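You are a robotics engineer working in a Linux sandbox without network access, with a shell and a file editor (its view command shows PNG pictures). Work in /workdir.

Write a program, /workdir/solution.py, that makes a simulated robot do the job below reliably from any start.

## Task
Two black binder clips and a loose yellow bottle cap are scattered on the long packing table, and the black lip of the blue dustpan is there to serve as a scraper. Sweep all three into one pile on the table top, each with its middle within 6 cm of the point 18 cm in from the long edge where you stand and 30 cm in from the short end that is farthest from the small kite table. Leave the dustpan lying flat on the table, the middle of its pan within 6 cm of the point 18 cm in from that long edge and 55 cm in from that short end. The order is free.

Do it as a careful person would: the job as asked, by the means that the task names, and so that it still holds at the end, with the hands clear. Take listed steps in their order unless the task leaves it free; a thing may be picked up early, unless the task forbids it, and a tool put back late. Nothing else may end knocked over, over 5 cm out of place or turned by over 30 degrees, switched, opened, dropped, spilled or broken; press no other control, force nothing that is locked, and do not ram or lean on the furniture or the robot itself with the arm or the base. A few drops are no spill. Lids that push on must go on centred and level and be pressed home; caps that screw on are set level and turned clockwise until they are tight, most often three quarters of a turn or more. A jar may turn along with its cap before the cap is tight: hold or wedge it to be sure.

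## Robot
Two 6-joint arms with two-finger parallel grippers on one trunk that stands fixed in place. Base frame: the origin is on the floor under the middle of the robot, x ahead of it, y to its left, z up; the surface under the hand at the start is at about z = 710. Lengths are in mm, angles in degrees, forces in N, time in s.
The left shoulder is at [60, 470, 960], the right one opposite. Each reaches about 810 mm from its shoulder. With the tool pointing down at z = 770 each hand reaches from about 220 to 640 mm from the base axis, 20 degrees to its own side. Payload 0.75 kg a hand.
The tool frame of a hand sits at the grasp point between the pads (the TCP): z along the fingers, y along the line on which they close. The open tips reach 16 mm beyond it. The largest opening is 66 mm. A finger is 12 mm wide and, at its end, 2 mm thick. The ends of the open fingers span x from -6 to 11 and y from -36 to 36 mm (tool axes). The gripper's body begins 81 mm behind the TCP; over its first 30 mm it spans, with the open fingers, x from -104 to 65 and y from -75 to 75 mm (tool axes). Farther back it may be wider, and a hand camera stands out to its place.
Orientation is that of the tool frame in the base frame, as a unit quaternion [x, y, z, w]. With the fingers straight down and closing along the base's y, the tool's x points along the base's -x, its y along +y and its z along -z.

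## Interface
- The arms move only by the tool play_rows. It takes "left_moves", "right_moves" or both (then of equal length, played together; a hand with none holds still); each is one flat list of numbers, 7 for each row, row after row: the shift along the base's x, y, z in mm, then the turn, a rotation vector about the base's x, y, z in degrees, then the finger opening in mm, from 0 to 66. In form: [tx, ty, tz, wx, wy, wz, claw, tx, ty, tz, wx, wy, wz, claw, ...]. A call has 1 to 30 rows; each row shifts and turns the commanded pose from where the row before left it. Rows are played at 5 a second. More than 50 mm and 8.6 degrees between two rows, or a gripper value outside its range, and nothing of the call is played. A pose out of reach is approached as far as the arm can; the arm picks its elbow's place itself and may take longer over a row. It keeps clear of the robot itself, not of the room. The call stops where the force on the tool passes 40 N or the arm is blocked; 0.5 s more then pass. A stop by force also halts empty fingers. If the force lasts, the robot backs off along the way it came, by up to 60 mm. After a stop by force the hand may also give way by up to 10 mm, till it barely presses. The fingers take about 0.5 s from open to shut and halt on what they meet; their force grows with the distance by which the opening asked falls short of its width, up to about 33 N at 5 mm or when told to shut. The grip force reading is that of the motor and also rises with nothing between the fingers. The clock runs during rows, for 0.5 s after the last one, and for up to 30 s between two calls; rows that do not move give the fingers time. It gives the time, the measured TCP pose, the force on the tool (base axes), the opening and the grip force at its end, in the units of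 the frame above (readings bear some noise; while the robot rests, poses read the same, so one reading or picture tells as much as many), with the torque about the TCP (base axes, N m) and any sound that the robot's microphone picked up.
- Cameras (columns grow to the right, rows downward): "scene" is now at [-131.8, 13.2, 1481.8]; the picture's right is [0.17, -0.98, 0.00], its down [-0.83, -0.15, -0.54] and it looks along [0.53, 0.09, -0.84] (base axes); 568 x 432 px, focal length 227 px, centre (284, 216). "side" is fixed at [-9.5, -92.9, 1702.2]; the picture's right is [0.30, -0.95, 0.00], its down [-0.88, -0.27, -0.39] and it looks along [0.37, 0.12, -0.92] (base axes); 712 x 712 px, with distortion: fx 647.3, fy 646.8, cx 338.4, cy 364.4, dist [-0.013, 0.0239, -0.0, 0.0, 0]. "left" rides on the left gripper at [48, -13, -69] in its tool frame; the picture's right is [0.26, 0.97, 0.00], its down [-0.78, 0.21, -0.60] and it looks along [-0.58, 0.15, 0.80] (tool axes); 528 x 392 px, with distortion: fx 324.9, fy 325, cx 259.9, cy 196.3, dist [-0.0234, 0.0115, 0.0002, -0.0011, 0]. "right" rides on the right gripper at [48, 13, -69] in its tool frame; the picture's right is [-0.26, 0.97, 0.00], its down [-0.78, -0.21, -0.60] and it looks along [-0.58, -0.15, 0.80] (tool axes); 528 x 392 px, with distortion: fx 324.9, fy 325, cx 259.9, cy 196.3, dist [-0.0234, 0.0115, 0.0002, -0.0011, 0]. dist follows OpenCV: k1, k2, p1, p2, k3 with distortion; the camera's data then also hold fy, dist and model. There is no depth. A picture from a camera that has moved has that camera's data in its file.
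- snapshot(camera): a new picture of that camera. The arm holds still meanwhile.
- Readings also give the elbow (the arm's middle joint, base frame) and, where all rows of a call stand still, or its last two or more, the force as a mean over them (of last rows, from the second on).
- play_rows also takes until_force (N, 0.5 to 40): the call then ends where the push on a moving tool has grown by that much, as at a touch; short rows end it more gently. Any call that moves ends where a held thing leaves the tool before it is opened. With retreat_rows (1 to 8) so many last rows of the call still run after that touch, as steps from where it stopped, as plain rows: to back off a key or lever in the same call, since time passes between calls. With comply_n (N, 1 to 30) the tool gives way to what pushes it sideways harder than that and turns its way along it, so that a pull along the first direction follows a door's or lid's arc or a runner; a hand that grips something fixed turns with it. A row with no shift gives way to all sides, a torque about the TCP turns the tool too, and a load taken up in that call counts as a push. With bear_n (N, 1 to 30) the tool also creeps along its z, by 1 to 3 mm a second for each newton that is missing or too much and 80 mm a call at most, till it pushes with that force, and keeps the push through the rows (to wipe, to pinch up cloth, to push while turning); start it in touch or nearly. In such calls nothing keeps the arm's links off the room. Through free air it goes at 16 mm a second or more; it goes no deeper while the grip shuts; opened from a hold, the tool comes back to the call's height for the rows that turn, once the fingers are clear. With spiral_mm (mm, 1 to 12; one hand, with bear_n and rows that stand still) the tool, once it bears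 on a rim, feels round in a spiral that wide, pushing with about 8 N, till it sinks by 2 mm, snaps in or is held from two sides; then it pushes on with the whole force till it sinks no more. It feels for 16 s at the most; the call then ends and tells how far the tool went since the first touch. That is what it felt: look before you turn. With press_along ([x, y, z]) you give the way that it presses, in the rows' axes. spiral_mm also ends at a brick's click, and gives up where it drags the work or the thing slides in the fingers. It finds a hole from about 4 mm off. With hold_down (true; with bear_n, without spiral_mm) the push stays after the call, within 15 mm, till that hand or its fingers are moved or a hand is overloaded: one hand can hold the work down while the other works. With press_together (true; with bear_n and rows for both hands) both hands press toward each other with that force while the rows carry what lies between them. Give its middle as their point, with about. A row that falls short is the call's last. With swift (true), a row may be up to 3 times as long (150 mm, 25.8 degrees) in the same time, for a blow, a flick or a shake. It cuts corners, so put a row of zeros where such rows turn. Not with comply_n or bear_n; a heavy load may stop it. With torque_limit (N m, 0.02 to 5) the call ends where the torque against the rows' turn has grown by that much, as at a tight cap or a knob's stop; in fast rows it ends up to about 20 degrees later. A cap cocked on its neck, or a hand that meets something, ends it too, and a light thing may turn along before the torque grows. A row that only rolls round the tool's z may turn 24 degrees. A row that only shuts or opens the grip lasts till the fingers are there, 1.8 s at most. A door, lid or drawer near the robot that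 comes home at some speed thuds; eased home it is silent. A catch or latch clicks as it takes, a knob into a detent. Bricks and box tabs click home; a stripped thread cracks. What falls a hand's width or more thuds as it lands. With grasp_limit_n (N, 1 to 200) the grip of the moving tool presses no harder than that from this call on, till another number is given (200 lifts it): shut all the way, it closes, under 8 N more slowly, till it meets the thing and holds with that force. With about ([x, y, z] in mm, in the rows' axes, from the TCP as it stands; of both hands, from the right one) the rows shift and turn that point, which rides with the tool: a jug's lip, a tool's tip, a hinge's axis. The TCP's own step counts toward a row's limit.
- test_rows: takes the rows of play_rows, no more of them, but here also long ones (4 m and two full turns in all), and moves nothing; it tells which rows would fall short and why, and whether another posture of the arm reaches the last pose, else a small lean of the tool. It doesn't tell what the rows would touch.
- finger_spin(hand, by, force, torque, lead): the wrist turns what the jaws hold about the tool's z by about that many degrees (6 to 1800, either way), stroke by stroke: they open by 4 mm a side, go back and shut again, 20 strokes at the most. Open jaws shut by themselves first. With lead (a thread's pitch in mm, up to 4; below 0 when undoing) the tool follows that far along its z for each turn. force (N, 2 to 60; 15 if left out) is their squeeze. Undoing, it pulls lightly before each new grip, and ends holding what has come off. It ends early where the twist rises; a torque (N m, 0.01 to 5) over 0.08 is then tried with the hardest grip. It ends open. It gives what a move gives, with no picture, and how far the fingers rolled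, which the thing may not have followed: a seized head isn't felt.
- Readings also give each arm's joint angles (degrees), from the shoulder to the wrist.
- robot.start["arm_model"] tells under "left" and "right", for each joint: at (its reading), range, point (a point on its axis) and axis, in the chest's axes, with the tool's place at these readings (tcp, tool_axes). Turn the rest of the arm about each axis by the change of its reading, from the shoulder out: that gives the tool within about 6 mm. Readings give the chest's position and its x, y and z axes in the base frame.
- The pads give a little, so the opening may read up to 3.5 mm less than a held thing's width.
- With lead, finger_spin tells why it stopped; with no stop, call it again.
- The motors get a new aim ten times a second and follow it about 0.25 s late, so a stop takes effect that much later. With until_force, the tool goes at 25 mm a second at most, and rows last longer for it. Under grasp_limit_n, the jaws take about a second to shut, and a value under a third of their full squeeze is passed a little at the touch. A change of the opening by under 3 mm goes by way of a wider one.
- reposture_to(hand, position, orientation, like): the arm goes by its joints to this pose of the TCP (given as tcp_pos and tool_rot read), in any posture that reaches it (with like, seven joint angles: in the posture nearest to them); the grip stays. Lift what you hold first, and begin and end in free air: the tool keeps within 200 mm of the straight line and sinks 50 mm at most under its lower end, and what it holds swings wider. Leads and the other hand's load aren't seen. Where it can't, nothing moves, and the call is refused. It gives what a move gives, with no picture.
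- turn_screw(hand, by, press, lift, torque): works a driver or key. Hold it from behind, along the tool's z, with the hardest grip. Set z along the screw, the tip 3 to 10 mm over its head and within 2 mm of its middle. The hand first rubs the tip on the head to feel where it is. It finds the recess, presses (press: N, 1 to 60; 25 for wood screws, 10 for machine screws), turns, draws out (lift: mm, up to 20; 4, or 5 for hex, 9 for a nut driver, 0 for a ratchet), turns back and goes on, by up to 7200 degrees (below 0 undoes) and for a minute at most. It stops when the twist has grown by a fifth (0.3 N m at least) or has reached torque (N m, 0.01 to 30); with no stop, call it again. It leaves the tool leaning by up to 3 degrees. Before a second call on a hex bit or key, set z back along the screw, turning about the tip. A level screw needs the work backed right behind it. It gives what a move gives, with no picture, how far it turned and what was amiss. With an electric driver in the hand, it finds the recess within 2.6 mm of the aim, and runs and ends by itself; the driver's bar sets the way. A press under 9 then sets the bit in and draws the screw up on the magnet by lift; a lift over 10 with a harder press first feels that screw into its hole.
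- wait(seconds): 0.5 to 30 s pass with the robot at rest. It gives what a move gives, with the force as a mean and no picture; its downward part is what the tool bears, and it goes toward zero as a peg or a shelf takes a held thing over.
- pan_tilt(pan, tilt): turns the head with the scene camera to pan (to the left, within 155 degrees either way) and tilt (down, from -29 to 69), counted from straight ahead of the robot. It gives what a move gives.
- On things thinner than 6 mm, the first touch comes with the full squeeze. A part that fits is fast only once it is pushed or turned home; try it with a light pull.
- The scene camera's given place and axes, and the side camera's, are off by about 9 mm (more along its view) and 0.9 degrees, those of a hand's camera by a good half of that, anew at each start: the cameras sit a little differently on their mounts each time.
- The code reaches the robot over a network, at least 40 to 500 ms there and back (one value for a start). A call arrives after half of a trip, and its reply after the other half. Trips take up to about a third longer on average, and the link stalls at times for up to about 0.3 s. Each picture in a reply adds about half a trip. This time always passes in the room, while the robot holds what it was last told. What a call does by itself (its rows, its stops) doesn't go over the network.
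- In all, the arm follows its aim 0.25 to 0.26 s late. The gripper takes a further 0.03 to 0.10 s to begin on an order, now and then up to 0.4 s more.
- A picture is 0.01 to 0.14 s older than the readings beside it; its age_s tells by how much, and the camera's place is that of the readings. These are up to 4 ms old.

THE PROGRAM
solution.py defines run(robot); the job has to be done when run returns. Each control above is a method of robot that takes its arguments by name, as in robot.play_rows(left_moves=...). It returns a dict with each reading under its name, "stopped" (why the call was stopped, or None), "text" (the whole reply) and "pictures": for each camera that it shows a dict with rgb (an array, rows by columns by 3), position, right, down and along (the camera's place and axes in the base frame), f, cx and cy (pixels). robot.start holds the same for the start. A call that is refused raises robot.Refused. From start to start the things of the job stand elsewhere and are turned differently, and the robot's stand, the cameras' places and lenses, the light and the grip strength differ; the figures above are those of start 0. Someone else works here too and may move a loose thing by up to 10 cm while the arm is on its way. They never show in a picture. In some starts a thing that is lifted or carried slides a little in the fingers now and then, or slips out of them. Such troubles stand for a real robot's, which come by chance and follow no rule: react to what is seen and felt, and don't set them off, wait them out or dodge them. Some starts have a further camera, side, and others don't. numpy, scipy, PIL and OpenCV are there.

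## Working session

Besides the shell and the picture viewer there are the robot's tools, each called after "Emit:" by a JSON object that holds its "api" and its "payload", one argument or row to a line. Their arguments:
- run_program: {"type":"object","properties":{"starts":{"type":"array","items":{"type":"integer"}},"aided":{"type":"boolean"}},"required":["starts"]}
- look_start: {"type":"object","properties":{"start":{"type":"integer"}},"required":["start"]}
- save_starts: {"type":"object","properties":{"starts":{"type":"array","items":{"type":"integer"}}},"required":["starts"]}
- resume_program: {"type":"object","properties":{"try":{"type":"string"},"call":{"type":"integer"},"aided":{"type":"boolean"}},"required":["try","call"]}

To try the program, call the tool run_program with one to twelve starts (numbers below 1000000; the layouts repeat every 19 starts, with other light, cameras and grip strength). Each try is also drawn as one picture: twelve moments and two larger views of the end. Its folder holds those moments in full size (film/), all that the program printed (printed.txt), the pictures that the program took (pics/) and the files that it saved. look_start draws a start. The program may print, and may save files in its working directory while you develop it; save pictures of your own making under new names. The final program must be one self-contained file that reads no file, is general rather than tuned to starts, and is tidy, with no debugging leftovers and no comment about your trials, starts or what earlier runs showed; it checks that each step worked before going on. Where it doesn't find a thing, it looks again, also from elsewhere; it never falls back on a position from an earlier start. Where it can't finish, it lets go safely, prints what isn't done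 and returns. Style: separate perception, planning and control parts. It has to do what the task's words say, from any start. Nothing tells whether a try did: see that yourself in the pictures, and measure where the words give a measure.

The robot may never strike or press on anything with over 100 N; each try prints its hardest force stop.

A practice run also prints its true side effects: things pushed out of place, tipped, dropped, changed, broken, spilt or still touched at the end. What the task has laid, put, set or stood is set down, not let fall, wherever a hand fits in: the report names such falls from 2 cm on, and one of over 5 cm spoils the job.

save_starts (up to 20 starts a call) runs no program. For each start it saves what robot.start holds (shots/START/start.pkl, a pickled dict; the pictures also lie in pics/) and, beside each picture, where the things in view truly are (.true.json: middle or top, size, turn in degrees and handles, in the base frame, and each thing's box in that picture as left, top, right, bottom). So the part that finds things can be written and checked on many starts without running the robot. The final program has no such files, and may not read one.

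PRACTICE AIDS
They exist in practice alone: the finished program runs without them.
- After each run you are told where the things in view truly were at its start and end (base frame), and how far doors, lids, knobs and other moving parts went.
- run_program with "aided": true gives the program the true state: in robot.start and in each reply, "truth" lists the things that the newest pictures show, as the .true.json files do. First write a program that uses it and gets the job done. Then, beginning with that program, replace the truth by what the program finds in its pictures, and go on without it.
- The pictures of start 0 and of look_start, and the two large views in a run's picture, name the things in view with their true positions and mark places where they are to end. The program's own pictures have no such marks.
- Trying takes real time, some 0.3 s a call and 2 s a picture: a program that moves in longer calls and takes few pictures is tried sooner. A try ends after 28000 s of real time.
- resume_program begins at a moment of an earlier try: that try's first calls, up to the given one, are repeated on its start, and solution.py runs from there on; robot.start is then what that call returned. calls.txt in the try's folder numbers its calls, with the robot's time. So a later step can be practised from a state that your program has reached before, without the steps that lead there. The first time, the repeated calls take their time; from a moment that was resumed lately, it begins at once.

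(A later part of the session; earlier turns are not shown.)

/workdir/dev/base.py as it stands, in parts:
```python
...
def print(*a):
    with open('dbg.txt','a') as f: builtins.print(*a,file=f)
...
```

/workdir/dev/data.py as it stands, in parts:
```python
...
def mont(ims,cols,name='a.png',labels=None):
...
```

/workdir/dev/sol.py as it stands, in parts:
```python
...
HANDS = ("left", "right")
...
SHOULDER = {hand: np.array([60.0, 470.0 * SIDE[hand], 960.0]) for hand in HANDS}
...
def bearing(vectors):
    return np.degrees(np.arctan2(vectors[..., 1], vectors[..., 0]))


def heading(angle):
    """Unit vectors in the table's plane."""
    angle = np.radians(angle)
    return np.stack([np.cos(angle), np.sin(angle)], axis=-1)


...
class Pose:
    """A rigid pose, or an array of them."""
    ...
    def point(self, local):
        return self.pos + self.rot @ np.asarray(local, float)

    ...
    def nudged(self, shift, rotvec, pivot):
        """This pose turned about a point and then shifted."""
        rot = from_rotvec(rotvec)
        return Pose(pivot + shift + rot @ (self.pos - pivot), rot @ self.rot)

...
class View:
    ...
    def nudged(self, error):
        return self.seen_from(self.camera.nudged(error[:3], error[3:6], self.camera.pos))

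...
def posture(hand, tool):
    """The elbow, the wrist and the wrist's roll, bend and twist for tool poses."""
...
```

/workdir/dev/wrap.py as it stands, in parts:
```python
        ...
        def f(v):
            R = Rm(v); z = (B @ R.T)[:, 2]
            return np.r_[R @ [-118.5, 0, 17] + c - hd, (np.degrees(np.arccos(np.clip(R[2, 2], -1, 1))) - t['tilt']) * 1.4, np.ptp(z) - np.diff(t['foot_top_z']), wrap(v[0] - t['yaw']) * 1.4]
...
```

View /workdir/runs/011_start2/film.png

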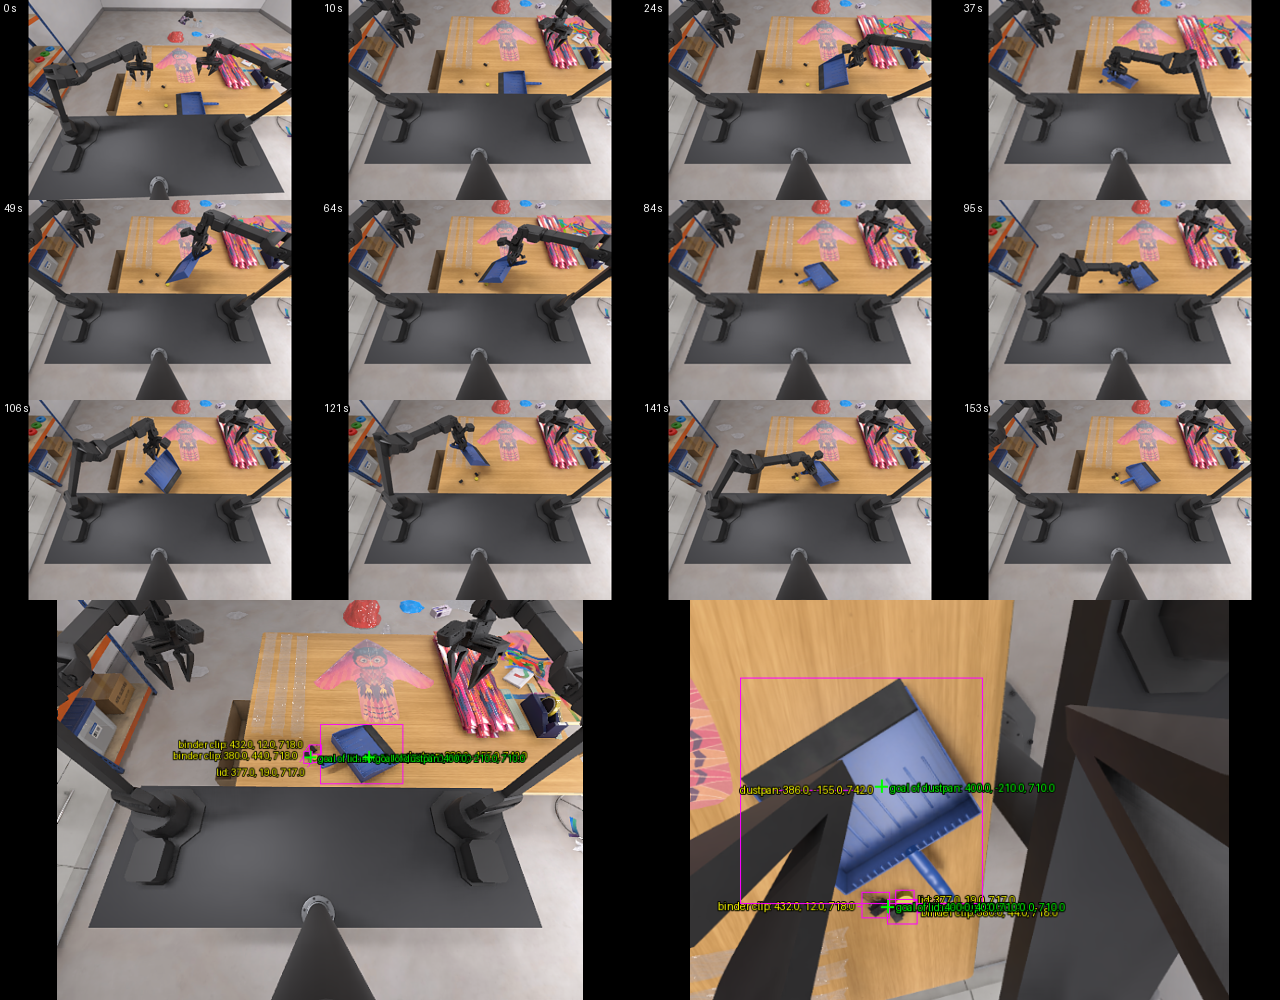

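```bash
cd /workdir && awk '$1>=43 && $1<=122' runs/011_start0/dbg.txt | cut -c1-170;  awk '$1>=212 && $1<=256' runs/011_start0/dbg.txt | cut -c1-170
```

```text
 43  76.2   over (3.6,1.6,-1.7) (-1.3,0.8,2.1)
 46  82.9     l 3 tcp(418,-22,750) op21 F18 lip(416,-258) z(0,0) y-89 p0 rel(0,-24,-1) g(-237,2,40)
 47  84.2     l 3 tcp(415,-22,757) op21 F15 lip(412,-259) z(-1,1) y-90 p1 rel(-1,-24,-1) g(-238,2,41)
 48  87.2     l 11 tcp(417,-44,857) op21 F12 lip(412,-260) z(37,37) y-90 p17 rel(-1,-41,0) g(-239,2,38)
 49  90.3     l 11 tcp(437,30,943) op21 F16 lip(599,-64) z(95,75) y-32 p28 rel(-1,-39,0) g(-235,4,40)
 50  90.3   hold (-4.7,-3.5,2.9) (1.0,-0.6,-0.4) hinge 38.9
 50  90.3 SEEN cap(323,30):136 clip(495,37):138 clip(363,315):178
 50  90.3 SWEEP left drag (346,388)->(392,189) yaw 103 pitch 42 score 175 exp (323,30) (495,37) (399,157)
 51  96.5     l 23 tcp(384,245,972) op21 F20 lip(342,397) z(83,85) y105 p38 rel(2,-41,-1) g(-235,-2,42)
 52  96.5   hold (-2.1,-1.5,1.1) (0.7,-2.8,1.2) hinge 41.0
 53  98.6     l 4 tcp(380,249,934) op21 F12 lip(340,389) z(39,32) y103 p42 rel(-3,-40,0) g(-235,-2,42)
 54 100.6     l 6 tcp(380,249,890) op22 F19 lip(348,401) z(0,1) y102 p38 rel(0,-30,1) g(-234,-1,42)
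 55 102.0     l 3 tcp(386,229,901) op21 F17 lip(351,365) z(0,0) y104 p43 rel(0,-33,-1) g(-233,-1,43)
 56 105.5     l 14 tcp(427,64,892) op21 F26 lip(387,211) z(-1,0) y103 p39 rel(0,-30,-1) g(-233,-3,43) l(320,30) b(397,183) b(484,26)
 57 106.7     l 2 tcp(430,48,894) op21 F29 lip(391,194) z(0,3) y104 p39 rel(1,-30,-1) g(-233,-3,43) l(320,30) b(399,167) b(484,26)
 58 107.9     l 2 tcp(422,68,877) op21 F28 lip(381,231) z(1,0) y102 p34 rel(1,-26,0) g(-233,-3,43) l(320,30) b(399,166) b(484,26)
 59 110.7     l 10 tcp(424,73,972) op21 F30 lip(385,211) z(69,73) y106 p42 rel(2,-40,-2) g(-235,-4,42)
 60 111.9     l 2 tcp(424,71,961) op21 F34 lip(383,214) z(67,61) y103 p41 rel(-2,-40,-1) g(-235,-3,43)
 61 113.6     l 4 tcp(483,160,944) op22 F32 lip(439,290) z(41,27) y102 p44 rel(-2,-43,0) g(-239,-2,45)
 62 113.6   hold (-4.1,0.1,-0.6) (0.0,-0.1,-0.2) hinge 43.6
 62 113.6 SEEN cap(324,30):136 clip(392,163):24 clip(408,150):10
 62 113.6 SWEEP left drag (318,-29)->(395,78) yaw -125 pitch 42 score 147 exp (390,123) (392,163) (408,150)
 63 121.1     l 30 tcp(426,111,968) op22 F21 lip(455,-32) z(53,67) y-73 p43 rel(2,-42,1) g(-242,3,42)
 64 123.8     l 9 tcp(410,97,979) op22 F31 lip(306,-18) z(66,87) y-125 p41 rel(1,-40,1) g(-244,0,41)
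 65 123.8   hold (0.8,-2.9,-4.2) (0.4,0.7,-0.7) hinge 40.9
 66 125.9     l 4 tcp(410,94,916) op22 F28 lip(318,-21) z(0,6) y-126 p43 rel(0,-42,0) g(-247,0,44)
 67 127.7     l 5 tcp(406,96,908) op22 F18 lip(319,-28) z(0,0) y-125 p42 rel(1,-33,0) g(-245,0,45)
 68 129.1     l 3 tcp(423,110,905) op22 F14 lip(334,-15) z(0,0) y-125 p41 rel(1,-31,0) g(-244,-1,45) l(322,32) b(399,166) b(484,26)
 69 131.5     l 8 tcp(476,190,886) op22 F25 lip(373,49) z(0,1) y-125 p34 rel(-1,-24,0) g(-243,0,46) l(365,96) b(399,166) b(484,26)
 70 132.7     l 2 tcp(486,206,896) op22 F26 lip(387,67) z(7,7) y-125 p35 rel(-1,-25,0) g(-243,-1,46) l(372,108) b(399,166) b(484,26)
 71 133.9     l 2 tcp(475,189,900) op22 F24 lip(376,50) z(11,10) y-125 p35 rel(0,-26,0) g(-243,0,46)
 72 136.4     l 9 tcp(473,184,955) op22 F12 lip(364,32) z(85,80) y-126 p30 rel(-3,-29,1) g(-244,0,46)
 73 138.2     l 5 tcp(527,284,972) op22 F20 lip(424,134) z(95,93) y-124 p31 rel(0,-29,0) g(-243,0,47)
 74 138.2   hold (-2.5,-0.1,0.2) (-0.2,-0.3,-0.0) hinge 31.2
 74 138.2 SEEN cap(377,108):42 clip(403,153):12 clip(496,39):137
 74 138.2 SWEEP left drag (522,-46)->(424,83) yaw -52 pitch 30 score 138 exp (377,108) (403,153) (422,136)
 75 142.4     l 13 tcp(421,108,948) op22 F28 lip(499,6) z(20,25) y-49 p48 rel(5,-47,-1) g(-247,3,47)
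 76 142.4   hold (-3.5,-3.3,0.6) (-1.2,1.6,0.5) hinge 47.3
 77 144.9     l 6 tcp(421,106,879) op22 F22 lip(528,-47) z(0,2) y-53 p31 rel(0,-47,1) g(-247,3,46)
 78 146.7     l 5 tcp(425,108,883) op22 F21 lip(532,-39) z(0,0) y-53 p32 rel(0,-44,0) g(-246,3,47)
 79 148.1     l 3 tcp(410,124,857) op22 F14 lip(528,-38) z(-1,-1) y-53 p25 rel(0,-33,0) g(-244,3,49)
 80 150.9     l 10 tcp(332,226,863) op22 F18 lip(447,63) z(1,6) y-53 p25 rel(1,-33,1) g(-245,2,48) l(372,108) b(399,166) b(435,87)
 81 151.8     l 1 tcp(326,236,865) op22 F17 lip(442,73) z(6,4) y-54 p25 rel(0,-34,1) g(-245,3,47) l(372,108) b(399,166) b(434,90)
 82 153.0     l 2 tcp(339,224,872) op22 F15 lip(452,68) z(0,1) y-53 p29 rel(1,-39,0) g(-247,2,47) l(372,108) b(399,166) b(434,91)
 83 155.6     l 9 tcp(337,218,912) op22 F12 lip(442,67) z(29,33) y-53 p32 rel(1,-48,1) g(-248,3,46)
 84 156.7     l 2 tcp(339,218,926) op22 F13 lip(447,63) z(49,52) y-53 p30 rel(1,-48,1) g(-247,3,45)
 85 158.6     l 5 tcp(452,207,980) op22 F21 lip(527,101) z(53,51) y-54 p48 rel(-1,-53,1) g(-249,2,46)
 86 158.6   hold (-2.4,1.1,1.3) (-0.2,0.2,-0.5) hinge 53.0
 86 158.6 SEEN cap(376,108):42 clip(438,104):50 clip(403,151):9
 86 158.6 SWEEP left drag (468,30)->(416,84) yaw -46 pitch 42 score 101 exp (376,108) (414,130) (403,151)
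 87 160.9     l 4 tcp(386,143,944) op22 F22 lip(485,34) z(28,28) y-46 p44 rel(0,-53,0) g(-248,4,46)
 88 160.9   hold (1.1,-3.2,2.0) (0.3,-0.3,0.5) hinge 53.2
 89 162.6     l 2 tcp(380,147,928) op22 F22 lip(482,31) z(17,17) y-47 p42 rel(0,-53,1) g(-249,4,46)
 90 164.6     l 6 tcp(380,144,919) op22 F14 lip(474,37) z(0,0) y-46 p45 rel(0,-51,0) g(-249,4,47)
 91 166.1     l 3 tcp(362,162,892) op22 F8 lip(480,34) z(0,0) y-46 p35 rel(0,-36,0) g(-247,4,48)
 92 167.4     l 3 tcp(335,192,882) op22 F19 lip(458,56) z(1,0) y-46 p31 rel(0,-32,0) g(-246,3,49)
 93 168.7     l 2 tcp(327,200,896) op22 F20 lip(453,60) z(19,21) y-46 p30 rel(0,-33,1) g(-246,3,49)
 94 169.9     l 2 tcp(340,188,905) op22 F16 lip(461,51) z(22,23) y-46 p32 rel(0,-36,1) g(-246,4,48)
 95 172.5     l 9 tcp(344,184,941) op22 F12 lip(443,71) z(26,27) y-46 p43 rel(0,-52,0) g(-249,3,47)
 96 173.7     l 2 tcp(344,183,959) op22 F12 lip(450,66) z(52,51) y-47 p40 rel(0,-52,1) g(-249,4,46)
 97 175.2     l 4 tcp(412,130,977) op22 F21 lip(514,15) z(65,66) y-46 p42 rel(0,-53,0) g(-249,3,47)
 98 175.2   hold (-2.3,-1.0,0.5) (0.7,-0.7,0.9) hinge 52.9
 98 175.2 SEEN cap(376,108):42 clip(437,105):50 clip(403,151):9
 98 175.2 SWEEP left drag (467,36)->(438,102) yaw -66 pitch 42 score 102 exp (375,111) (425,133) (403,151)
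 99 177.4     l 4 tcp(426,182,944) op22 F23 lip(474,38) z(25,35) y-67 p42 rel(1,-52,2) g(-250,2,46)
100 177.4   hold (-1.4,0.8,-0.1) (0.4,-0.9,-0.4) hinge 53.3
101 179.1     l 2 tcp(420,185,926) op22 F22 lip(471,35) z(13,22) y-68 p41 rel(2,-52,2) g(-250,2,46)
102 181.0     l 6 tcp(423,185,912) op22 F20 lip(479,42) z(-1,-1) y-67 p42 rel(1,-47,1) g(-250,2,48)
103 182.4     l 3 tcp(415,204,894) op22 F10 lip(480,42) z(-1,2) y-66 p35 rel(0,-37,0) g(-248,2,48)
104 183.8     l 3 tcp(397,238,884) op22 F20 lip(462,65) z(0,5) y-67 p31 rel(0,-32,1) g(-247,3,49)
105 185.0     l 2 tcp(394,252,895) op22 F20 lip(454,84) z(3,11) y-67 p33 rel(2,-36,2) g(-247,2,48)
106 186.1     l 2 tcp(400,234,907) op22 F19 lip(463,66) z(15,20) y-67 p34 rel(2,-38,2) g(-248,2,49)
107 188.7     l 9 tcp(402,228,939) op22 F13 lip(461,53) z(50,64) y-67 p32 rel(2,-42,1) g(-248,1,48)
108 189.9     l 2 tcp(403,229,958) op22 F12 lip(468,51) z(77,86) y-67 p30 rel(2,-42,1) g(-248,1,47)
109 191.6     l 4 tcp(492,213,979) op22 F24 lip(551,51) z(80,86) y-67 p36 rel(2,-46,2) g(-249,1,48)
110 191.6   hold (-1.9,3.5,-1.0) (0.1,-0.2,0.2) hinge 47.6
110 191.6 SEEN cap(376,108):42 clip(437,105):49 clip(404,151):9
110 191.6 SWEEP left drag (495,49)->(466,114) yaw -66 pitch 42 score 99 exp (375,111) (425,133) (404,151)
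111 193.4     l 2 tcp(457,193,955) op22 F15 lip(506,43) z(40,51) y-67 p41 rel(2,-46,2) g(-250,2,47)
112 193.4   hold (-1.5,-0.8,1.2) (-0.2,0.5,-0.2) hinge 47.6
113 195.3     l 3 tcp(450,195,923) op22 F15 lip(501,46) z(9,19) y-67 p41 rel(2,-46,2) g(-249,2,47)
114 197.4     l 6 tcp(449,196,906) op22 F22 lip(507,46) z(0,0) y-68 p39 rel(0,-38,1) g(-249,2,48)
115 198.7     l 2 tcp(442,213,888) op22 F15 lip(508,46) z(3,0) y-68 p33 rel(-2,-29,2) g(-247,3,50)
116 200.0     l 3 tcp(427,250,886) op22 F22 lip(492,79) z(0,6) y-67 p32 rel(0,-27,1) g(-247,2,49)
117 201.2     l 2 tcp(422,262,895) op22 F21 lip(485,93) z(7,13) y-67 p33 rel(1,-30,2) g(-247,1,49)
118 202.4     l 2 tcp(430,245,907) op22 F19 lip(497,78) z(22,20) y-68 p33 rel(0,-31,2) g(-247,2,49)
119 205.2     l 10 tcp(430,240,938) op22 F11 lip(488,65) z(49,64) y-67 p31 rel(2,-36,1) g(-247,2,49)
120 206.4     l 2 tcp(431,240,957) op22 F13 lip(486,96) z(42,48) y-66 p41 rel(1,-47,1) g(-250,2,48)
121 207.8     l 3 tcp(495,213,983) op21 F25 lip(550,73) z(68,68) y-67 p42 rel(1,-47,2) g(-250,2,48)
122 207.8   hold (-1.7,1.5,0.3) (0.4,-1.0,0.1) hinge 48.3
122 207.8 SEEN cap(376,108):42 clip(437,105):49 clip(404,151):9
122 207.8 SWEEP left drag (440,25)->(411,90) yaw -66 pitch 42 score 98 exp (375,111) (425,133) (404,151)
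212 344.3     l 6 tcp(354,111,984) op22 F32 lip(430,12) z(52,49) y-51 p49 rel(-1,-33,2) g(-250,4,52)
213 344.3   hold (-3.8,0.9,1.4) (-0.9,1.0,-0.3) hinge 33.1
214 346.2     l 3 tcp(357,107,957) op22 F7 lip(436,5) z(24,27) y-49 p48 rel(0,-33,0) g(-250,4,52)
215 348.1     l 6 tcp(354,109,919) op22 F30 lip(444,-1) z(0,0) y-49 p43 rel(0,-19,0) g(-247,4,52)
216 349.3     l 2 tcp(340,126,903) op22 F30 lip(441,1) z(0,0) y-49 p38 rel(0,-11,0) g(-246,4,53)
217 350.7     l 3 tcp(322,147,922) op21 F27 lip(427,19) z(23,22) y-49 p36 rel(0,-12,0) g(-246,4,53)
218 351.8     l 2 tcp(312,159,922) op21 F26 lip(417,32) z(22,22) y-49 p37 rel(0,-12,0) g(-246,4,53)
219 353.0     l 2 tcp(324,144,934) op21 F24 lip(433,13) z(38,41) y-48 p35 rel(1,-12,0) g(-246,3,53)
220 355.8     l 10 tcp(327,141,964) op21 F13 lip(417,30) z(42,44) y-48 p43 rel(1,-26,0) g(-249,3,53)
221 356.9     l 2 tcp(327,141,984) op21 F12 lip(424,24) z(71,70) y-49 p41 rel(0,-25,0) g(-248,4,52)
222 358.4     l 3 tcp(372,87,991) op21 F34 lip(480,-46) z(93,93) y-49 p35 rel(0,-26,0) g(-249,4,53)
223 358.4   hold (3.8,-2.0,-1.6) (0.3,-0.3,0.2) hinge 26.8
223 358.4 SEEN cap(376,108):42 clip(437,114):42 clip(404,151):9
223 358.4 SWEEP left push (467,65)->(433,120) yaw 121 pitch 56 score 73 exp (376,108) (424,135) (404,151)
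224 365.8     l 30 tcp(392,139,999) op21 F20 lip(348,199) z(53,41) y114 p60 rel(-1,-28,-2) g(-248,-2,53)
225 367.9     l 7 tcp(508,26,1006) op21 F31 lip(462,74) z(58,46) y120 p62 rel(-2,-28,-2) g(-248,-3,53)
226 367.9   hold (0.2,4.5,-3.6) (-0.5,0.8,-0.5) hinge 29.5
227 369.8     l 2 tcp(507,14,990) op21 F7 lip(467,63) z(38,32) y121 p63 rel(-1,-28,-2) g(-248,-3,52)
228 371.7     l 6 tcp(522,-13,940) op22 F31 lip(468,72) z(0,0) y120 p54 rel(-1,-19,0) g(-245,-4,52)
229 372.9     l 2 tcp(510,7,911) op22 F35 lip(431,132) z(1,0) y120 p41 rel(0,-8,0) g(-244,-3,52) l(368,113) b(387,174) b(411,137)
230 374.5     l 4 tcp(499,31,937) op21 F31 lip(419,142) z(21,16) y122 p44 rel(0,-10,-1) g(-244,-3,52) l(362,121) b(377,181) b(403,148)
231 375.6     l 2 tcp(491,43,942) op21 F28 lip(417,154) z(24,21) y121 p45 rel(0,-10,-1) g(-243,-2,52)
232 376.8     l 2 tcp(501,29,960) op21 F27 lip(431,136) z(36,37) y122 p47 rel(0,-10,-1) g(-244,-3,52)
233 379.6     l 10 tcp(485,49,986) op21 F13 lip(401,170) z(80,72) y121 p41 rel(-1,-9,-1) g(-243,-3,52) l(362,122) b(358,189) b(392,166)
234 381.0     l 3 tcp(485,53,1016) op21 F11 lip(408,169) z(102,97) y120 p44 rel(-1,-9,-1) g(-244,-3,51)
235 381.0   hold (1.3,3.8,1.1) (0.2,-0.4,0.6) hinge 10.3
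235 381.0 SEEN cap(367,122):40 clip(374,179):47 clip(402,177):36
235 381.0 SWEEP left drag (341,245)->(373,181) yaw 116 pitch 42 score 196 exp (367,122) (388,151) (410,162)
236 383.4     l 4 tcp(414,116,987) op21 F20 lip(343,243) z(79,75) y117 p41 rel(-1,-9,-1) g(-243,-2,52)
237 383.4   hold (-2.7,0.6,1.4) (0.2,-0.3,-0.2) hinge 10.7
238 385.6     l 4 tcp(413,119,958) op21 F5 lip(342,246) z(49,43) y116 p42 rel(-2,-9,-1) g(-243,-2,52)
239 387.9     l 7 tcp(413,116,893) op22 F18 lip(339,267) z(0,4) y116 p35 rel(1,4,0) g(-241,-1,52)
240 389.3     l 3 tcp(426,100,915) op21 F17 lip(346,235) z(19,9) y117 p38 rel(-2,2,-1) g(-242,-1,52)
241 390.6     l 3 tcp(441,64,906) op21 F18 lip(362,202) z(13,3) y116 p37 rel(-2,2,-1) g(-242,-2,51)
242 391.8     l 2 tcp(448,53,906) op21 F20 lip(369,190) z(12,3) y116 p38 rel(-2,2,-1) g(-241,-2,52) l(362,122) b(362,180) b(400,159)
243 393.0     l 2 tcp(438,66,893) op22 F22 lip(360,216) z(5,0) y115 p34 rel(-1,4,-1) g(-242,-2,51)
244 395.8     l 10 tcp(438,74,960) op22 F12 lip(341,237) z(95,84) y117 p28 rel(-2,2,-1) g(-242,-3,51)
245 397.6     l 5 tcp(526,163,999) op22 F23 lip(442,309) z(112,103) y117 p35 rel(-2,1,-2) g(-243,-1,52)
246 397.6   hold (-1.2,0.5,4.6) (-0.2,0.5,-0.2) hinge 0.5
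246 397.6 SEEN cap(367,123):40 clip(379,167):35 clip(410,170):29
246 397.6 LAY left lip (463,-211) yaw -60 lean 8 slide (0)
247 405.0     l 30 tcp(366,0,790) op22 F21 lip(508,-193) z(1,0) y-52 p6 rel(-1,-9,-1) g(-247,5,53)
248 406.2     l 1 tcp(359,-4,782) op22 F19 lip(482,-213) z(1,0) y-58 p4 rel(-1,-8,-1) g(-247,4,53)
249 406.2   hold (-0.5,-1.0,4.2) (-0.6,1.0,-0.4) hinge 6.9
250 408.5     l 5 tcp(356,-10,762) op22 F2 lip(476,-227) z(5,3) y-59 p0 rel(-1,-7,-1) g(-247,5,52)
251 409.9     l 3 tcp(356,-10,771) op22 F7 lip(475,-225) z(-1,-1) y-59 p1 rel(0,-9,-1) g(-247,4,53)
252 411.1     l 2 tcp(360,-16,764) op22 F7 lip(481,-231) z(1,0) y-59 p0 rel(0,-10,0) g(-247,5,53)
256 418.3 SEEN cap(366,123):41 clip(379,170):37 clip(410,171):30
256 418.3 PICK pan lip (481,-229) yaw -59.7 true (482,-231) -59.4
```

```bash
cd /workdir/dev && cat > ident.py <<'E'
from sol import *
import pickle,sys
def joints(hand,tool):
    elbow,wrist,roll,bend,twist=posture(hand,tool); up=elbow-SHOULDER[hand]; fo=wrist-elbow; out=heading(bearing(wrist-SHOULDER[hand]))
    a=np.degrees(np.arctan2(up[...,2],(up[...,:2]*out).sum(-1))); b=np.degrees(np.arctan2(fo[...,2],(fo[...,:2]*out).sum(-1)))
    return np.stack([bearing(wrist-SHOULDER[hand]),a,b-a,roll,bend,twist],-1)
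def tool(l,h): return Pose(np.array(l[h+'_tcp_pos']),Rotation.from_quat(l[h+'_tool_rot']).as_matrix())
def load(run):
    L=pickle.load(open('/workdir/runs/%s/log.pkl'%run,'rb')); cmd={h:tool(L[0][2],h) for h in HANDS}; out={h:[] for h in HANDS}
    for n,(name,kw,l,held) in enumerate(L):
        if name!='play_rows': continue
        h=list(kw)[0].split('_')[0]; Q=[joints(h,cmd[h])]
        for r in np.reshape(kw[h+'_moves'],(-1,7)):
            cmd[h]=cmd[h].nudged(r[:3],r[3:6],cmd[h].pos); Q.append(joints(h,cmd[h]))
        out[h].append(dict(n=n,Q=np.array(Q),q=joints(h,tool(l,h)),real=np.array(l[h+'_joint angles']),cmd=cmd[h],tool=tool(l,h),held=held is not None and held[0]==h,F=np.array(l[h+'_force'])))
    return out
if __name__=='__main__':
    np.set_printoptions(suppress=True,precision=2,linewidth=200,formatter={'float':lambda x:'%6.2f'%x})
    D=load('011_start0')['left']
    for d in D[:75]: print(d['n'],len(d['Q'])-1,'lag',d['Q'][-1]-d['q'],'last',d['Q'][-1]-d['Q'][-2],'pos',(d['cmd'].pos-d['tool'].pos).round().astype(int))
    print(np.array([d['q']-d['real'][[0,1,3,4,5,6]]*[1,-1,-1,1,1,-1] for d in D[::15]]))
E
python ident.py
```

```text
1 15 lag [ -0.02   2.77  -1.66   1.10  -2.11  -0.59] last [  0.75   0.43   0.17   2.18   1.63  -8.46] pos [-2  4  7]
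41 13 lag [ -0.53  -0.23  -0.77   1.08  -1.49   0.64] last [  0.00  -1.95  -1.33  -0.70  -3.13  -1.19] pos [-1 -1 -6]
44 6 lag [ -0.54  -0.44   0.40   1.31  -1.37   0.82] last [  0.00  -1.04  -0.01  -0.30  -1.00  -0.45] pos [ 2 -4 -2]
45 2 lag [ -0.54  -0.52   0.92   1.12  -1.09   0.67] last [ -0.01  -1.44   0.66  -0.25  -1.10  -0.49] pos [ 2 -6  0]
46 3 lag [ -0.51  -0.29   0.55   1.14  -1.00   0.73] last [  0.00   0.00   0.00   0.00   0.00   0.00] pos [ 1 -5  0]
47 3 lag [ -0.65   1.61   0.42   1.06  -0.96   0.98] last [ -0.14   0.47   0.72   0.39   1.09   0.68] pos [  4 -10  19]
48 11 lag [ -0.49   3.57   0.15   1.09  -0.99   0.76] last [  0.00   0.47   1.49   0.25   1.89   0.57] pos [ 4 -8 40]
49 11 lag [  0.09   1.99   0.50   0.80  -0.05   0.67] last [  0.29  -0.60   2.44   0.82   3.63   4.75] pos [ 4  1 23]
51 23 lag [  0.87   2.59  -1.73  -1.10  -1.91  -0.84] last [  1.04   1.74  -2.24  -0.25  -1.03   4.84] pos [-1  3  9]
53 4 lag [  1.11   1.23  -1.57  -1.49  -1.95  -2.13] last [  0.55  -0.46  -1.79  -1.08  -2.44  -1.55] pos [1 3 1]
54 6 lag [  1.32   1.49  -1.25  -2.44  -1.48  -2.65] last [  1.22   0.90  -1.71  -3.25  -2.24  -3.17] pos [2 2 6]
55 3 lag [  0.64  -0.15  -0.24  -2.04  -1.32  -2.08] last [ -0.88  -0.81   1.50   0.12   0.34   1.21] pos [ 3 -3 -1]
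56 14 lag [  0.37   0.49  -0.73  -1.51  -1.60  -1.40] last [ -0.72  -2.32   4.05   0.23   1.70   1.03] pos [ 1 -3  2]
57 2 lag [  0.40   1.27  -1.97  -1.46  -2.24  -1.26] last [ -0.47  -1.39   2.78   0.06   1.34   0.56] pos [ 0 -1  3]
58 2 lag [  0.87   3.98  -3.34  -1.81  -2.88  -1.49] last [  0.68   2.41  -4.19  -0.21  -1.75  -0.93] pos [ 2  2 21]
59 10 lag [  0.45   1.89  -2.29  -0.93  -2.25  -0.81] last [  0.00  -0.13   2.60   0.00   2.47   0.16] pos [1 1 6]
60 2 lag [  0.48   1.83  -3.02  -1.19  -2.77  -0.93] last [ -0.18  -1.01   0.36   0.23   0.28  -0.00] pos [0 0 2]
61 4 lag [  0.97   4.31  -3.35  -1.63  -2.71  -1.65] last [  3.29   0.82  -1.32  -0.80  -0.70  -3.37] pos [ 0  4 22]
63 30 lag [ -0.26   1.66  -1.23   0.95  -1.36  -0.62] last [ -0.31  -0.05   0.15   0.06   0.18  -5.57] pos [1 1 8]
64 9 lag [ -0.51   1.56  -2.43   1.14  -2.81  -0.48] last [ -0.37  -0.15   0.32   0.22   0.32  -5.52] pos [ 1 -2  1]
66 4 lag [ -0.48   3.20  -2.49   1.07  -2.87   0.44] last [ -0.10   0.45  -3.09   0.13  -3.75   0.30] pos [ 0 -1 16]
67 5 lag [ -0.48   1.37  -1.13   1.80  -2.22   0.61] last [ -1.13  -0.55   0.69   2.97   1.01   1.53] pos [ 4 -2  7]
68 3 lag [ -0.01   1.08  -1.67   1.65  -2.24   0.42] last [  0.94  -0.14  -0.33   0.15  -0.34  -0.80] pos [5 3 2]
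69 8 lag [  0.28   2.63  -1.65   1.31  -2.18   0.25] last [  1.39   0.09  -0.28  -0.02  -0.34  -1.33] pos [ 6  4 15]
70 2 lag [  0.12   3.09  -1.74   1.07  -2.44   0.22] last [  0.98   0.79  -0.04  -0.09  -0.04  -0.93] pos [ 5  2 19]
71 2 lag [ -0.24   3.00  -1.69   1.01  -2.43   0.80] last [ -1.39   0.14   0.10   0.02   0.20   1.30] pos [ 3 -1 18]
72 9 lag [ -0.01   3.83  -1.62   0.57  -2.59   0.03] last [  0.00   0.20   2.04  -0.00   2.24  -0.00] pos [ 3  0 25]
73 5 lag [  0.06   4.07  -2.63   0.79  -2.86  -0.05] last [  2.52   0.07   0.41   0.27   0.01  -2.53] pos [ 0  4 22]
75 13 lag [ -0.47   0.23  -0.30   0.82  -0.60   0.60] last [ -1.61  -1.27   1.52  -0.35   0.54   7.13] pos [ 0 -2  1]
77 6 lag [ -0.13   2.06  -0.47   0.82  -0.87   0.78] last [  0.35   0.89  -3.85  -1.24  -5.92  -1.17] pos [ 3 -1 16]
78 5 lag [ -0.37  -0.80   0.96   1.04   0.32   0.86] last [ -0.24  -1.71   3.35   0.78   4.58   0.63] pos [ 2 -2 -2]
79 3 lag [ -0.20   0.75  -0.25   0.90  -0.18   0.53] last [  0.07   0.44  -2.00   0.06  -0.69  -0.09] pos [1 0 5]
80 10 lag [ -0.28   1.12  -0.28   1.33  -1.08   1.03] last [  0.44   2.04  -2.80  -0.12  -0.82  -0.55] pos [ 4 -1  6]
81 1 lag [ -0.01   1.22  -0.52   1.14  -1.30   0.81] last [  0.52   2.54  -3.43   0.19  -2.08  -0.42] pos [4 0 6]
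82 2 lag [ -0.62  -0.87   0.79   1.31  -0.76   1.46] last [ -0.26  -1.65   2.29  -0.00   0.59   0.34] pos [ 4 -5 -2]
83 9 lag [ -0.23   1.15   0.79   1.16  -0.53   0.88] last [  0.00   1.21   1.22   0.20   2.42   0.28] pos [ 6 -3 12]
84 2 lag [  0.02   1.33   0.47   0.97  -0.85   0.45] last [  0.22   0.97   0.12  -0.11   0.22  -0.32] pos [ 6 -2 12]
85 5 lag [ -0.02  -0.30   0.60   1.13  -0.31   0.13] last [  0.95  -5.39   9.98   1.03   7.35  -0.71] pos [5 1 1]
87 4 lag [ -0.47   2.28  -0.52   1.26  -0.49   0.93] last [ -3.31   1.04  -2.71   0.89  -3.25   5.45] pos [ 0  0 16]
89 2 lag [ -0.34   2.20  -0.68   0.66  -0.71   0.54] last [ -0.01   0.72  -3.02  -0.38  -3.42  -0.31] pos [-1  0 14]
90 6 lag [ -0.25  -1.32   0.20   0.85   0.46   0.54] last [ -0.08  -1.77   2.97   0.18   4.20   0.12] pos [ -1   2 -10]
91 3 lag [ -0.13  -0.43  -0.51   1.01  -0.38   0.54] last [  0.04   0.10  -1.83   0.10  -0.46   0.04] pos [ 0  3 -6]
92 3 lag [ -0.12   1.70  -0.72   1.06  -1.00   0.80] last [  0.07   2.30  -3.19   0.07  -1.24  -0.01] pos [3 1 8]
93 2 lag [ -0.07   1.54  -0.54   1.04  -0.84   0.69] last [  0.03   2.31  -1.81   0.02  -0.77   0.08] pos [3 1 8]
94 2 lag [ -0.10  -0.94   1.02   1.02  -0.13   0.50] last [  0.00  -1.90   2.70  -0.03   0.87  -0.07] pos [ 6 -2 -2]
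95 9 lag [ -0.04   1.73   0.44   0.82  -0.34   0.38] last [  0.00   0.82   1.45  -0.01   2.27  -0.02] pos [ 4 -1 15]
96 2 lag [ -0.03   1.78  -0.01   0.73  -0.66   0.33] last [  0.03   1.27  -0.14  -0.11  -0.02  -0.06] pos [ 3  0 13]
97 4 lag [ -0.10  -0.31   0.66   0.96   0.17   0.39] last [  0.28  -4.68   7.43  -0.01   3.52  -0.28] pos [3 0 1]
99 4 lag [ -0.10   2.82  -1.63   0.59  -1.59  -0.15] last [  2.15   0.56  -1.84  -1.65  -0.54  -7.99] pos [-1  2 14]
101 2 lag [ -0.10   2.36  -0.95   0.71  -1.54   0.31] last [  0.24   0.43  -2.58  -0.90  -3.10  -0.90] pos [ 2  1 14]
102 6 lag [ -0.35  -0.53   0.31   1.13  -0.32   0.80] last [ -0.72  -1.50   2.60   1.94   3.54   1.48] pos [ 2 -1 -3]
103 3 lag [ -0.26   0.35  -0.81   1.27  -0.93   0.66] last [  0.47   0.24  -1.55   0.07  -0.38  -0.39] pos [ 0  2 -1]
104 3 lag [ -0.21   2.00  -0.89   1.30  -1.31   0.67] last [  0.86   1.83  -2.73   0.00  -1.01  -0.93] pos [ 3  1 10]
105 2 lag [ -0.37   2.04  -0.80   1.18  -1.42   0.86] last [  0.66   1.88  -1.60  -0.06  -0.66  -0.70] pos [ 3  0 10]
106 2 lag [ -0.57  -0.47   0.45   1.18  -1.09   0.81] last [ -0.96  -1.58   2.42   0.06   0.72   1.03] pos [ 5 -4 -1]
107 9 lag [ -0.25   2.03   0.36   1.10  -0.95   0.54] last [  0.00   0.77   1.44   0.17   2.18   0.36] pos [ 5 -1 17]
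108 2 lag [ -0.20   1.98   0.24   1.10  -1.10   0.51] last [  0.18   1.15   0.11  -0.02   0.19  -0.11] pos [ 5  0 16]
109 4 lag [ -0.12   0.04   0.28   1.31  -0.92   0.11] last [  0.70  -4.78   7.91   0.49   3.72  -0.24] pos [5 1 2]
111 2 lag [ -0.47   1.62  -1.61   1.26  -1.55   0.55] last [ -2.75   0.63  -2.80   1.22  -0.18   2.87] pos [-1  1  5]
113 3 lag [ -0.36   1.85  -1.49   1.20  -1.64   0.60] last [ -0.11   0.03  -1.98   0.05  -2.22   0.09] pos [0 1 8]
114 6 lag [ -0.34  -0.51   0.23   1.21  -0.52   0.91] last [ -0.70  -1.67   2.77   1.74   3.59   1.09] pos [ 3  0 -3]
115 2 lag [  0.11   1.27  -1.31   1.08  -1.33   0.41] last [  0.83   0.81  -2.50   0.04  -0.90  -0.55] pos [2 4 4]
116 3 lag [  0.04   2.57  -1.29   1.09  -1.73   0.26] last [  0.98   2.15  -2.97  -0.03  -1.20  -0.97] pos [ 4  2 13]
117 2 lag [ -0.06   2.51  -1.14   1.28  -1.54   0.35] last [  0.55   1.74  -1.73   0.02  -0.86  -0.68] pos [ 3  2 13]
118 2 lag [ -0.44  -0.10   0.25   1.24  -0.90   0.57] last [ -0.91  -1.66   2.59   0.12   1.05   0.86] pos [ 4 -2  0]
119 10 lag [ -0.24   2.27   0.39   1.16  -0.81   0.87] last [  0.00   0.65   1.50   0.06   2.15   0.16] pos [ 5 -1 19]
120 2 lag [ -0.09   2.26   0.38   0.99  -0.87   0.36] last [  0.10   1.07   0.20   0.00   0.14   0.18] pos [ 5  0 19]
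121 3 lag [ -0.19  -0.15   0.44   1.21  -0.77   0.41] last [  0.05  -5.56   9.51   0.61   4.67   0.17] pos [5 0 1]
123 4 lag [ -0.52   2.13  -0.48   0.73  -0.90   0.45] last [ -2.73   1.94  -4.27  -0.53  -2.43   2.45] pos [ 0 -2 14]
125 2 lag [ -0.45   2.28  -0.85   0.95  -1.46   0.40] last [  0.01   0.90  -3.26  -0.50  -3.68  -0.67] pos [ 1 -1 14]
126 6 lag [ -0.31  -0.63   0.44   1.22  -0.28   0.94] last [ -0.64  -1.63   2.66   1.58   3.64   1.12] pos [ 3 -1 -3]
127 3 lag [ -0.13   0.43  -0.37   1.39  -0.36   0.65] last [  0.53   0.28  -1.64   0.10  -0.46  -0.24] pos [2 3 1]
128 3 lag [  0.01   2.22  -1.00   1.21  -1.27   0.36] last [  0.79   1.98  -2.73   0.08  -0.90  -0.82] pos [ 3  2 11]
129 2 lag [ -0.00   2.09  -0.98   1.07  -1.38   0.37] last [  0.64   2.00  -1.93  -0.12  -0.96  -0.75] pos [3 2 9]
130 2 lag [ -0.55  -0.48   0.52   1.10  -0.63   0.86] last [ -0.79  -1.73   2.46  -0.04   0.77   0.78] pos [ 4 -3 -1]
[[-23.04  78.73  11.30   1.56   0.10 -187.37]
 [-92.98  78.91  11.06  -5.51  -0.09 294.29]
 [-88.27  78.87  11.10  -3.53  -0.16 -24.09]
 [-90.06  78.80  11.13  -0.96  -0.01  -8.36]
 [-70.62  78.79  11.22   0.96   0.03 -69.57]
 [-72.07  78.88  11.17 -12.24  -0.07 -71.56]
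 [-89.07  78.84  11.10   1.80  -0.16 -54.27]
 [-75.76  78.82  11.19  -6.23  -0.01 -35.56]
 [-59.26  78.70  11.29 -20.11   0.15 284.56]
 [-70.42  78.83  11.05  16.80  -0.12 -109.99]
 [-101.67  78.79  11.20   0.50  -0.12  -2.44]
 [-82.36  78.79  11.14 -63.96   0.04 265.86]
 [-116.14  78.92  11.03  -0.24  -0.26  -7.52]
 [-115.35  78.88  11.07  -3.21  -0.01 -12.19]]
```

```bash
cd /workdir/dev && cat > ident2.py <<'E'
from ident import *
import matplotlib; matplotlib.use('Agg'); import matplotlib.pyplot as plt
runs=sys.argv[1:]
fig,ax=plt.subplots(len(runs)*2,6,figsize=(19,5.2*len(runs)))
for r,run in enumerate(runs):
  A=load(run)
  for k,h in enumerate(HANDS):
    D=A[h]
    for j in range(6):
        X=[];Y=[];C=[]
        for a,b in zip(D,D[1:]):
            Q=b['Q'][:,j]; dq=np.diff(Q)
            if abs(dq[-1])<0.05: continue
            s=np.sign(dq[-1]); i=len(dq)
            while i>0 and np.sign(dq[i-1])==s: i-=1
            run_=abs(Q[-1]-Q[i]); moved=s*(b['q'][j]-a['q'][j])
            if not(run_>5.5 or (i==0 and moved>0.7)): continue
            t=b['tool']; el,wr,*_=posture(h,t); com=t.point([0,0,-100]); out=heading(b['q'][0])
            m=[(com-SHOULDER[h])[:2]@out,(com-SHOULDER[h])[:2]@out,(com-el)[:2]@out,(com-wr)[:2]@heading(b['q'][0]+90),(com-wr)[:2]@out,b['q'][5]][j]
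            ax[2*r+k,j].scatter(m,Q[-1]-b['q'][j],c='r' if s>0 else 'b',marker='o' if b['held'] else 'x',s=6+6*abs(dq[-1]))
        ax[2*r+k,j].grid(); ax[2*r+k,j].set_title('%s %s j%d'%(run,h,j),fontsize=8)
plt.tight_layout(); plt.savefig('../pics/a.png',dpi=85)
E
python ident2.py 011_start0 011_start2
```

```text
Traceback (most recent call last):
  File "/workdir/dev/ident2.py", line 2, in <module>
    import matplotlib; matplotlib.use('Agg'); import matplotlib.pyplot as plt
    ^^^^^^^^^^^^^^^^^
ModuleNotFoundError: No module named 'matplotlib'
```

View /workdir/pics/a.png

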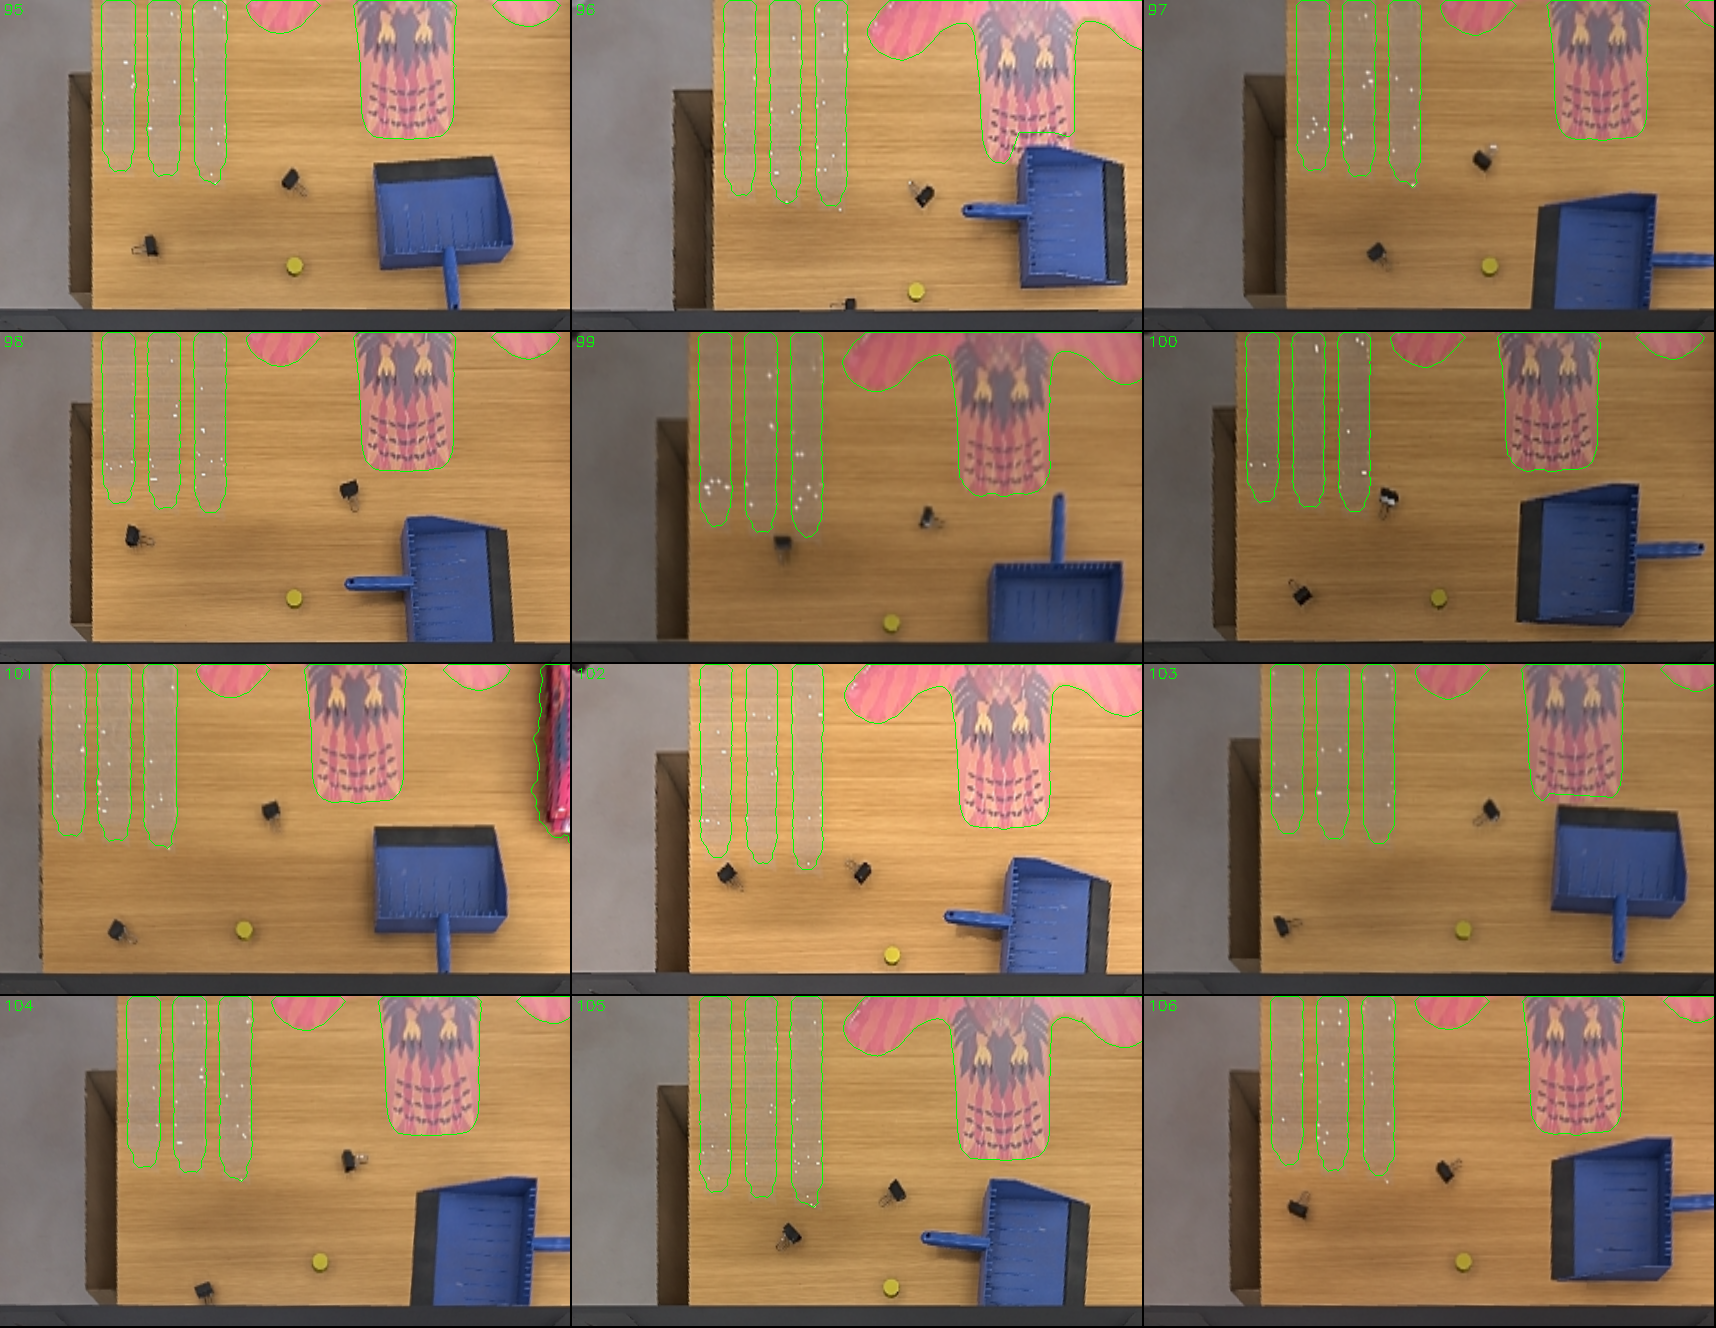

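```bash
cd /workdir/dev && cat > ident2.py <<'E'
from ident import *
from data import mont
def plot(P,xr,yr,title):
    im=np.full((220,300,3),255,np.uint8); f=lambda x,y:(int((x-xr[0])/(xr[1]-xr[0])*300),int(220-(y-yr[0])/(yr[1]-yr[0])*220))
    for y in range(int(yr[0]),int(yr[1])+1): cv2.line(im,f(xr[0],y),f(xr[1],y),(0,0,0) if y==0 else (210,210,210))
    for x,y,s,held,sz in P: cv2.circle(im,f(x,y),int(1+min(sz,4)),(255,0,0) if s>0 else (0,0,255),-1 if held else 1)
    cv2.putText(im,title+str(xr),(3,12),0,.4,(0,0,0)); return im
ims=[]
for run in sys.argv[1:]:
  A=load(run)
  for h in HANDS:
    D=A[h]
    for j in range(6):
        P=[]
        for a,b in zip(D,D[1:]):
            Q=b['Q'][:,j]; dq=np.diff(Q)
            if abs(dq[-1])<0.05: continue
            s=np.sign(dq[-1]); i=len(dq)
            while i>0 and np.sign(dq[i-1])==s: i-=1
            run_=abs(Q[-1]-Q[i]); moved=s*(b['q'][j]-a['q'][j])
            if not(run_>5.5 or (i==0 and moved>0.7)): continue
            t=b['tool']; el,wr,*_=posture(h,t); com=t.point([0,0,-100]); out=heading(b['q'][0])
            m=[(com-SHOULDER[h])[:2]@out,(com-SHOULDER[h])[:2]@out,(com-el)[:2]@out,(com-wr)[:2]@heading(b['q'][0]+90),(com-wr)[:2]@out,b['q'][5]][j]
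            P.append((m,Q[-1]-b['q'][j],s,b['held'],abs(dq[-1])))
        ims.append(plot(P,[(150,650),(150,650),(200,400),(-60,60),(-60,60),(-180,180)][j],(-4.5,5),run[4:]+h+str(j)))
mont(ims,6)
E
python ident2.py 011_start0 011_start2; python - <<'E'
import pickle,numpy as np
s=pickle.load(open('/workdir/shots/0/start.pkl','rb')); print(s['arm_model']['left'])
E
```

```text
{'at': [33.11, 16.81, 0.0, 83.23, -0.07, 80.77, 33.0], 'range': [[-175.0, 175.0], [-104.0, 70.0], [0.0, 0.0], [2.0, 178.0], [-175.0, 175.0], [-105.0, 126.0], [-175.0, 175.0]], 'point': [[60.0, 470.0, -48.0], [60.0, 470.0, 0.0], [60.0, 470.0, 0.0], [180.4, 391.5, 270.0], [345.4, 283.9, 235.1], [427.9, 230.1, 217.7], [426.7, 231.0, 112.9]], 'axis': [[0.0, 0.0, -1.0], [0.5462, 0.8376, 0.0], [0.0, 0.0, 0.0], [0.5462, 0.8376, 0.0], [-0.8248, 0.5379, 0.1743], [0.5464, 0.8375, 0.0012], [0.0112, -0.0087, 0.9999]], 'slides': [False, False, False, False, False, False, False], 'tcp': [425.7, 231.9, 18.0], 'tool_axes': [[-0.9999, 0.0013, 0.0104], [0.0014, 1.0, 0.0087], [-0.0104, 0.0087, -0.9999]]}
```

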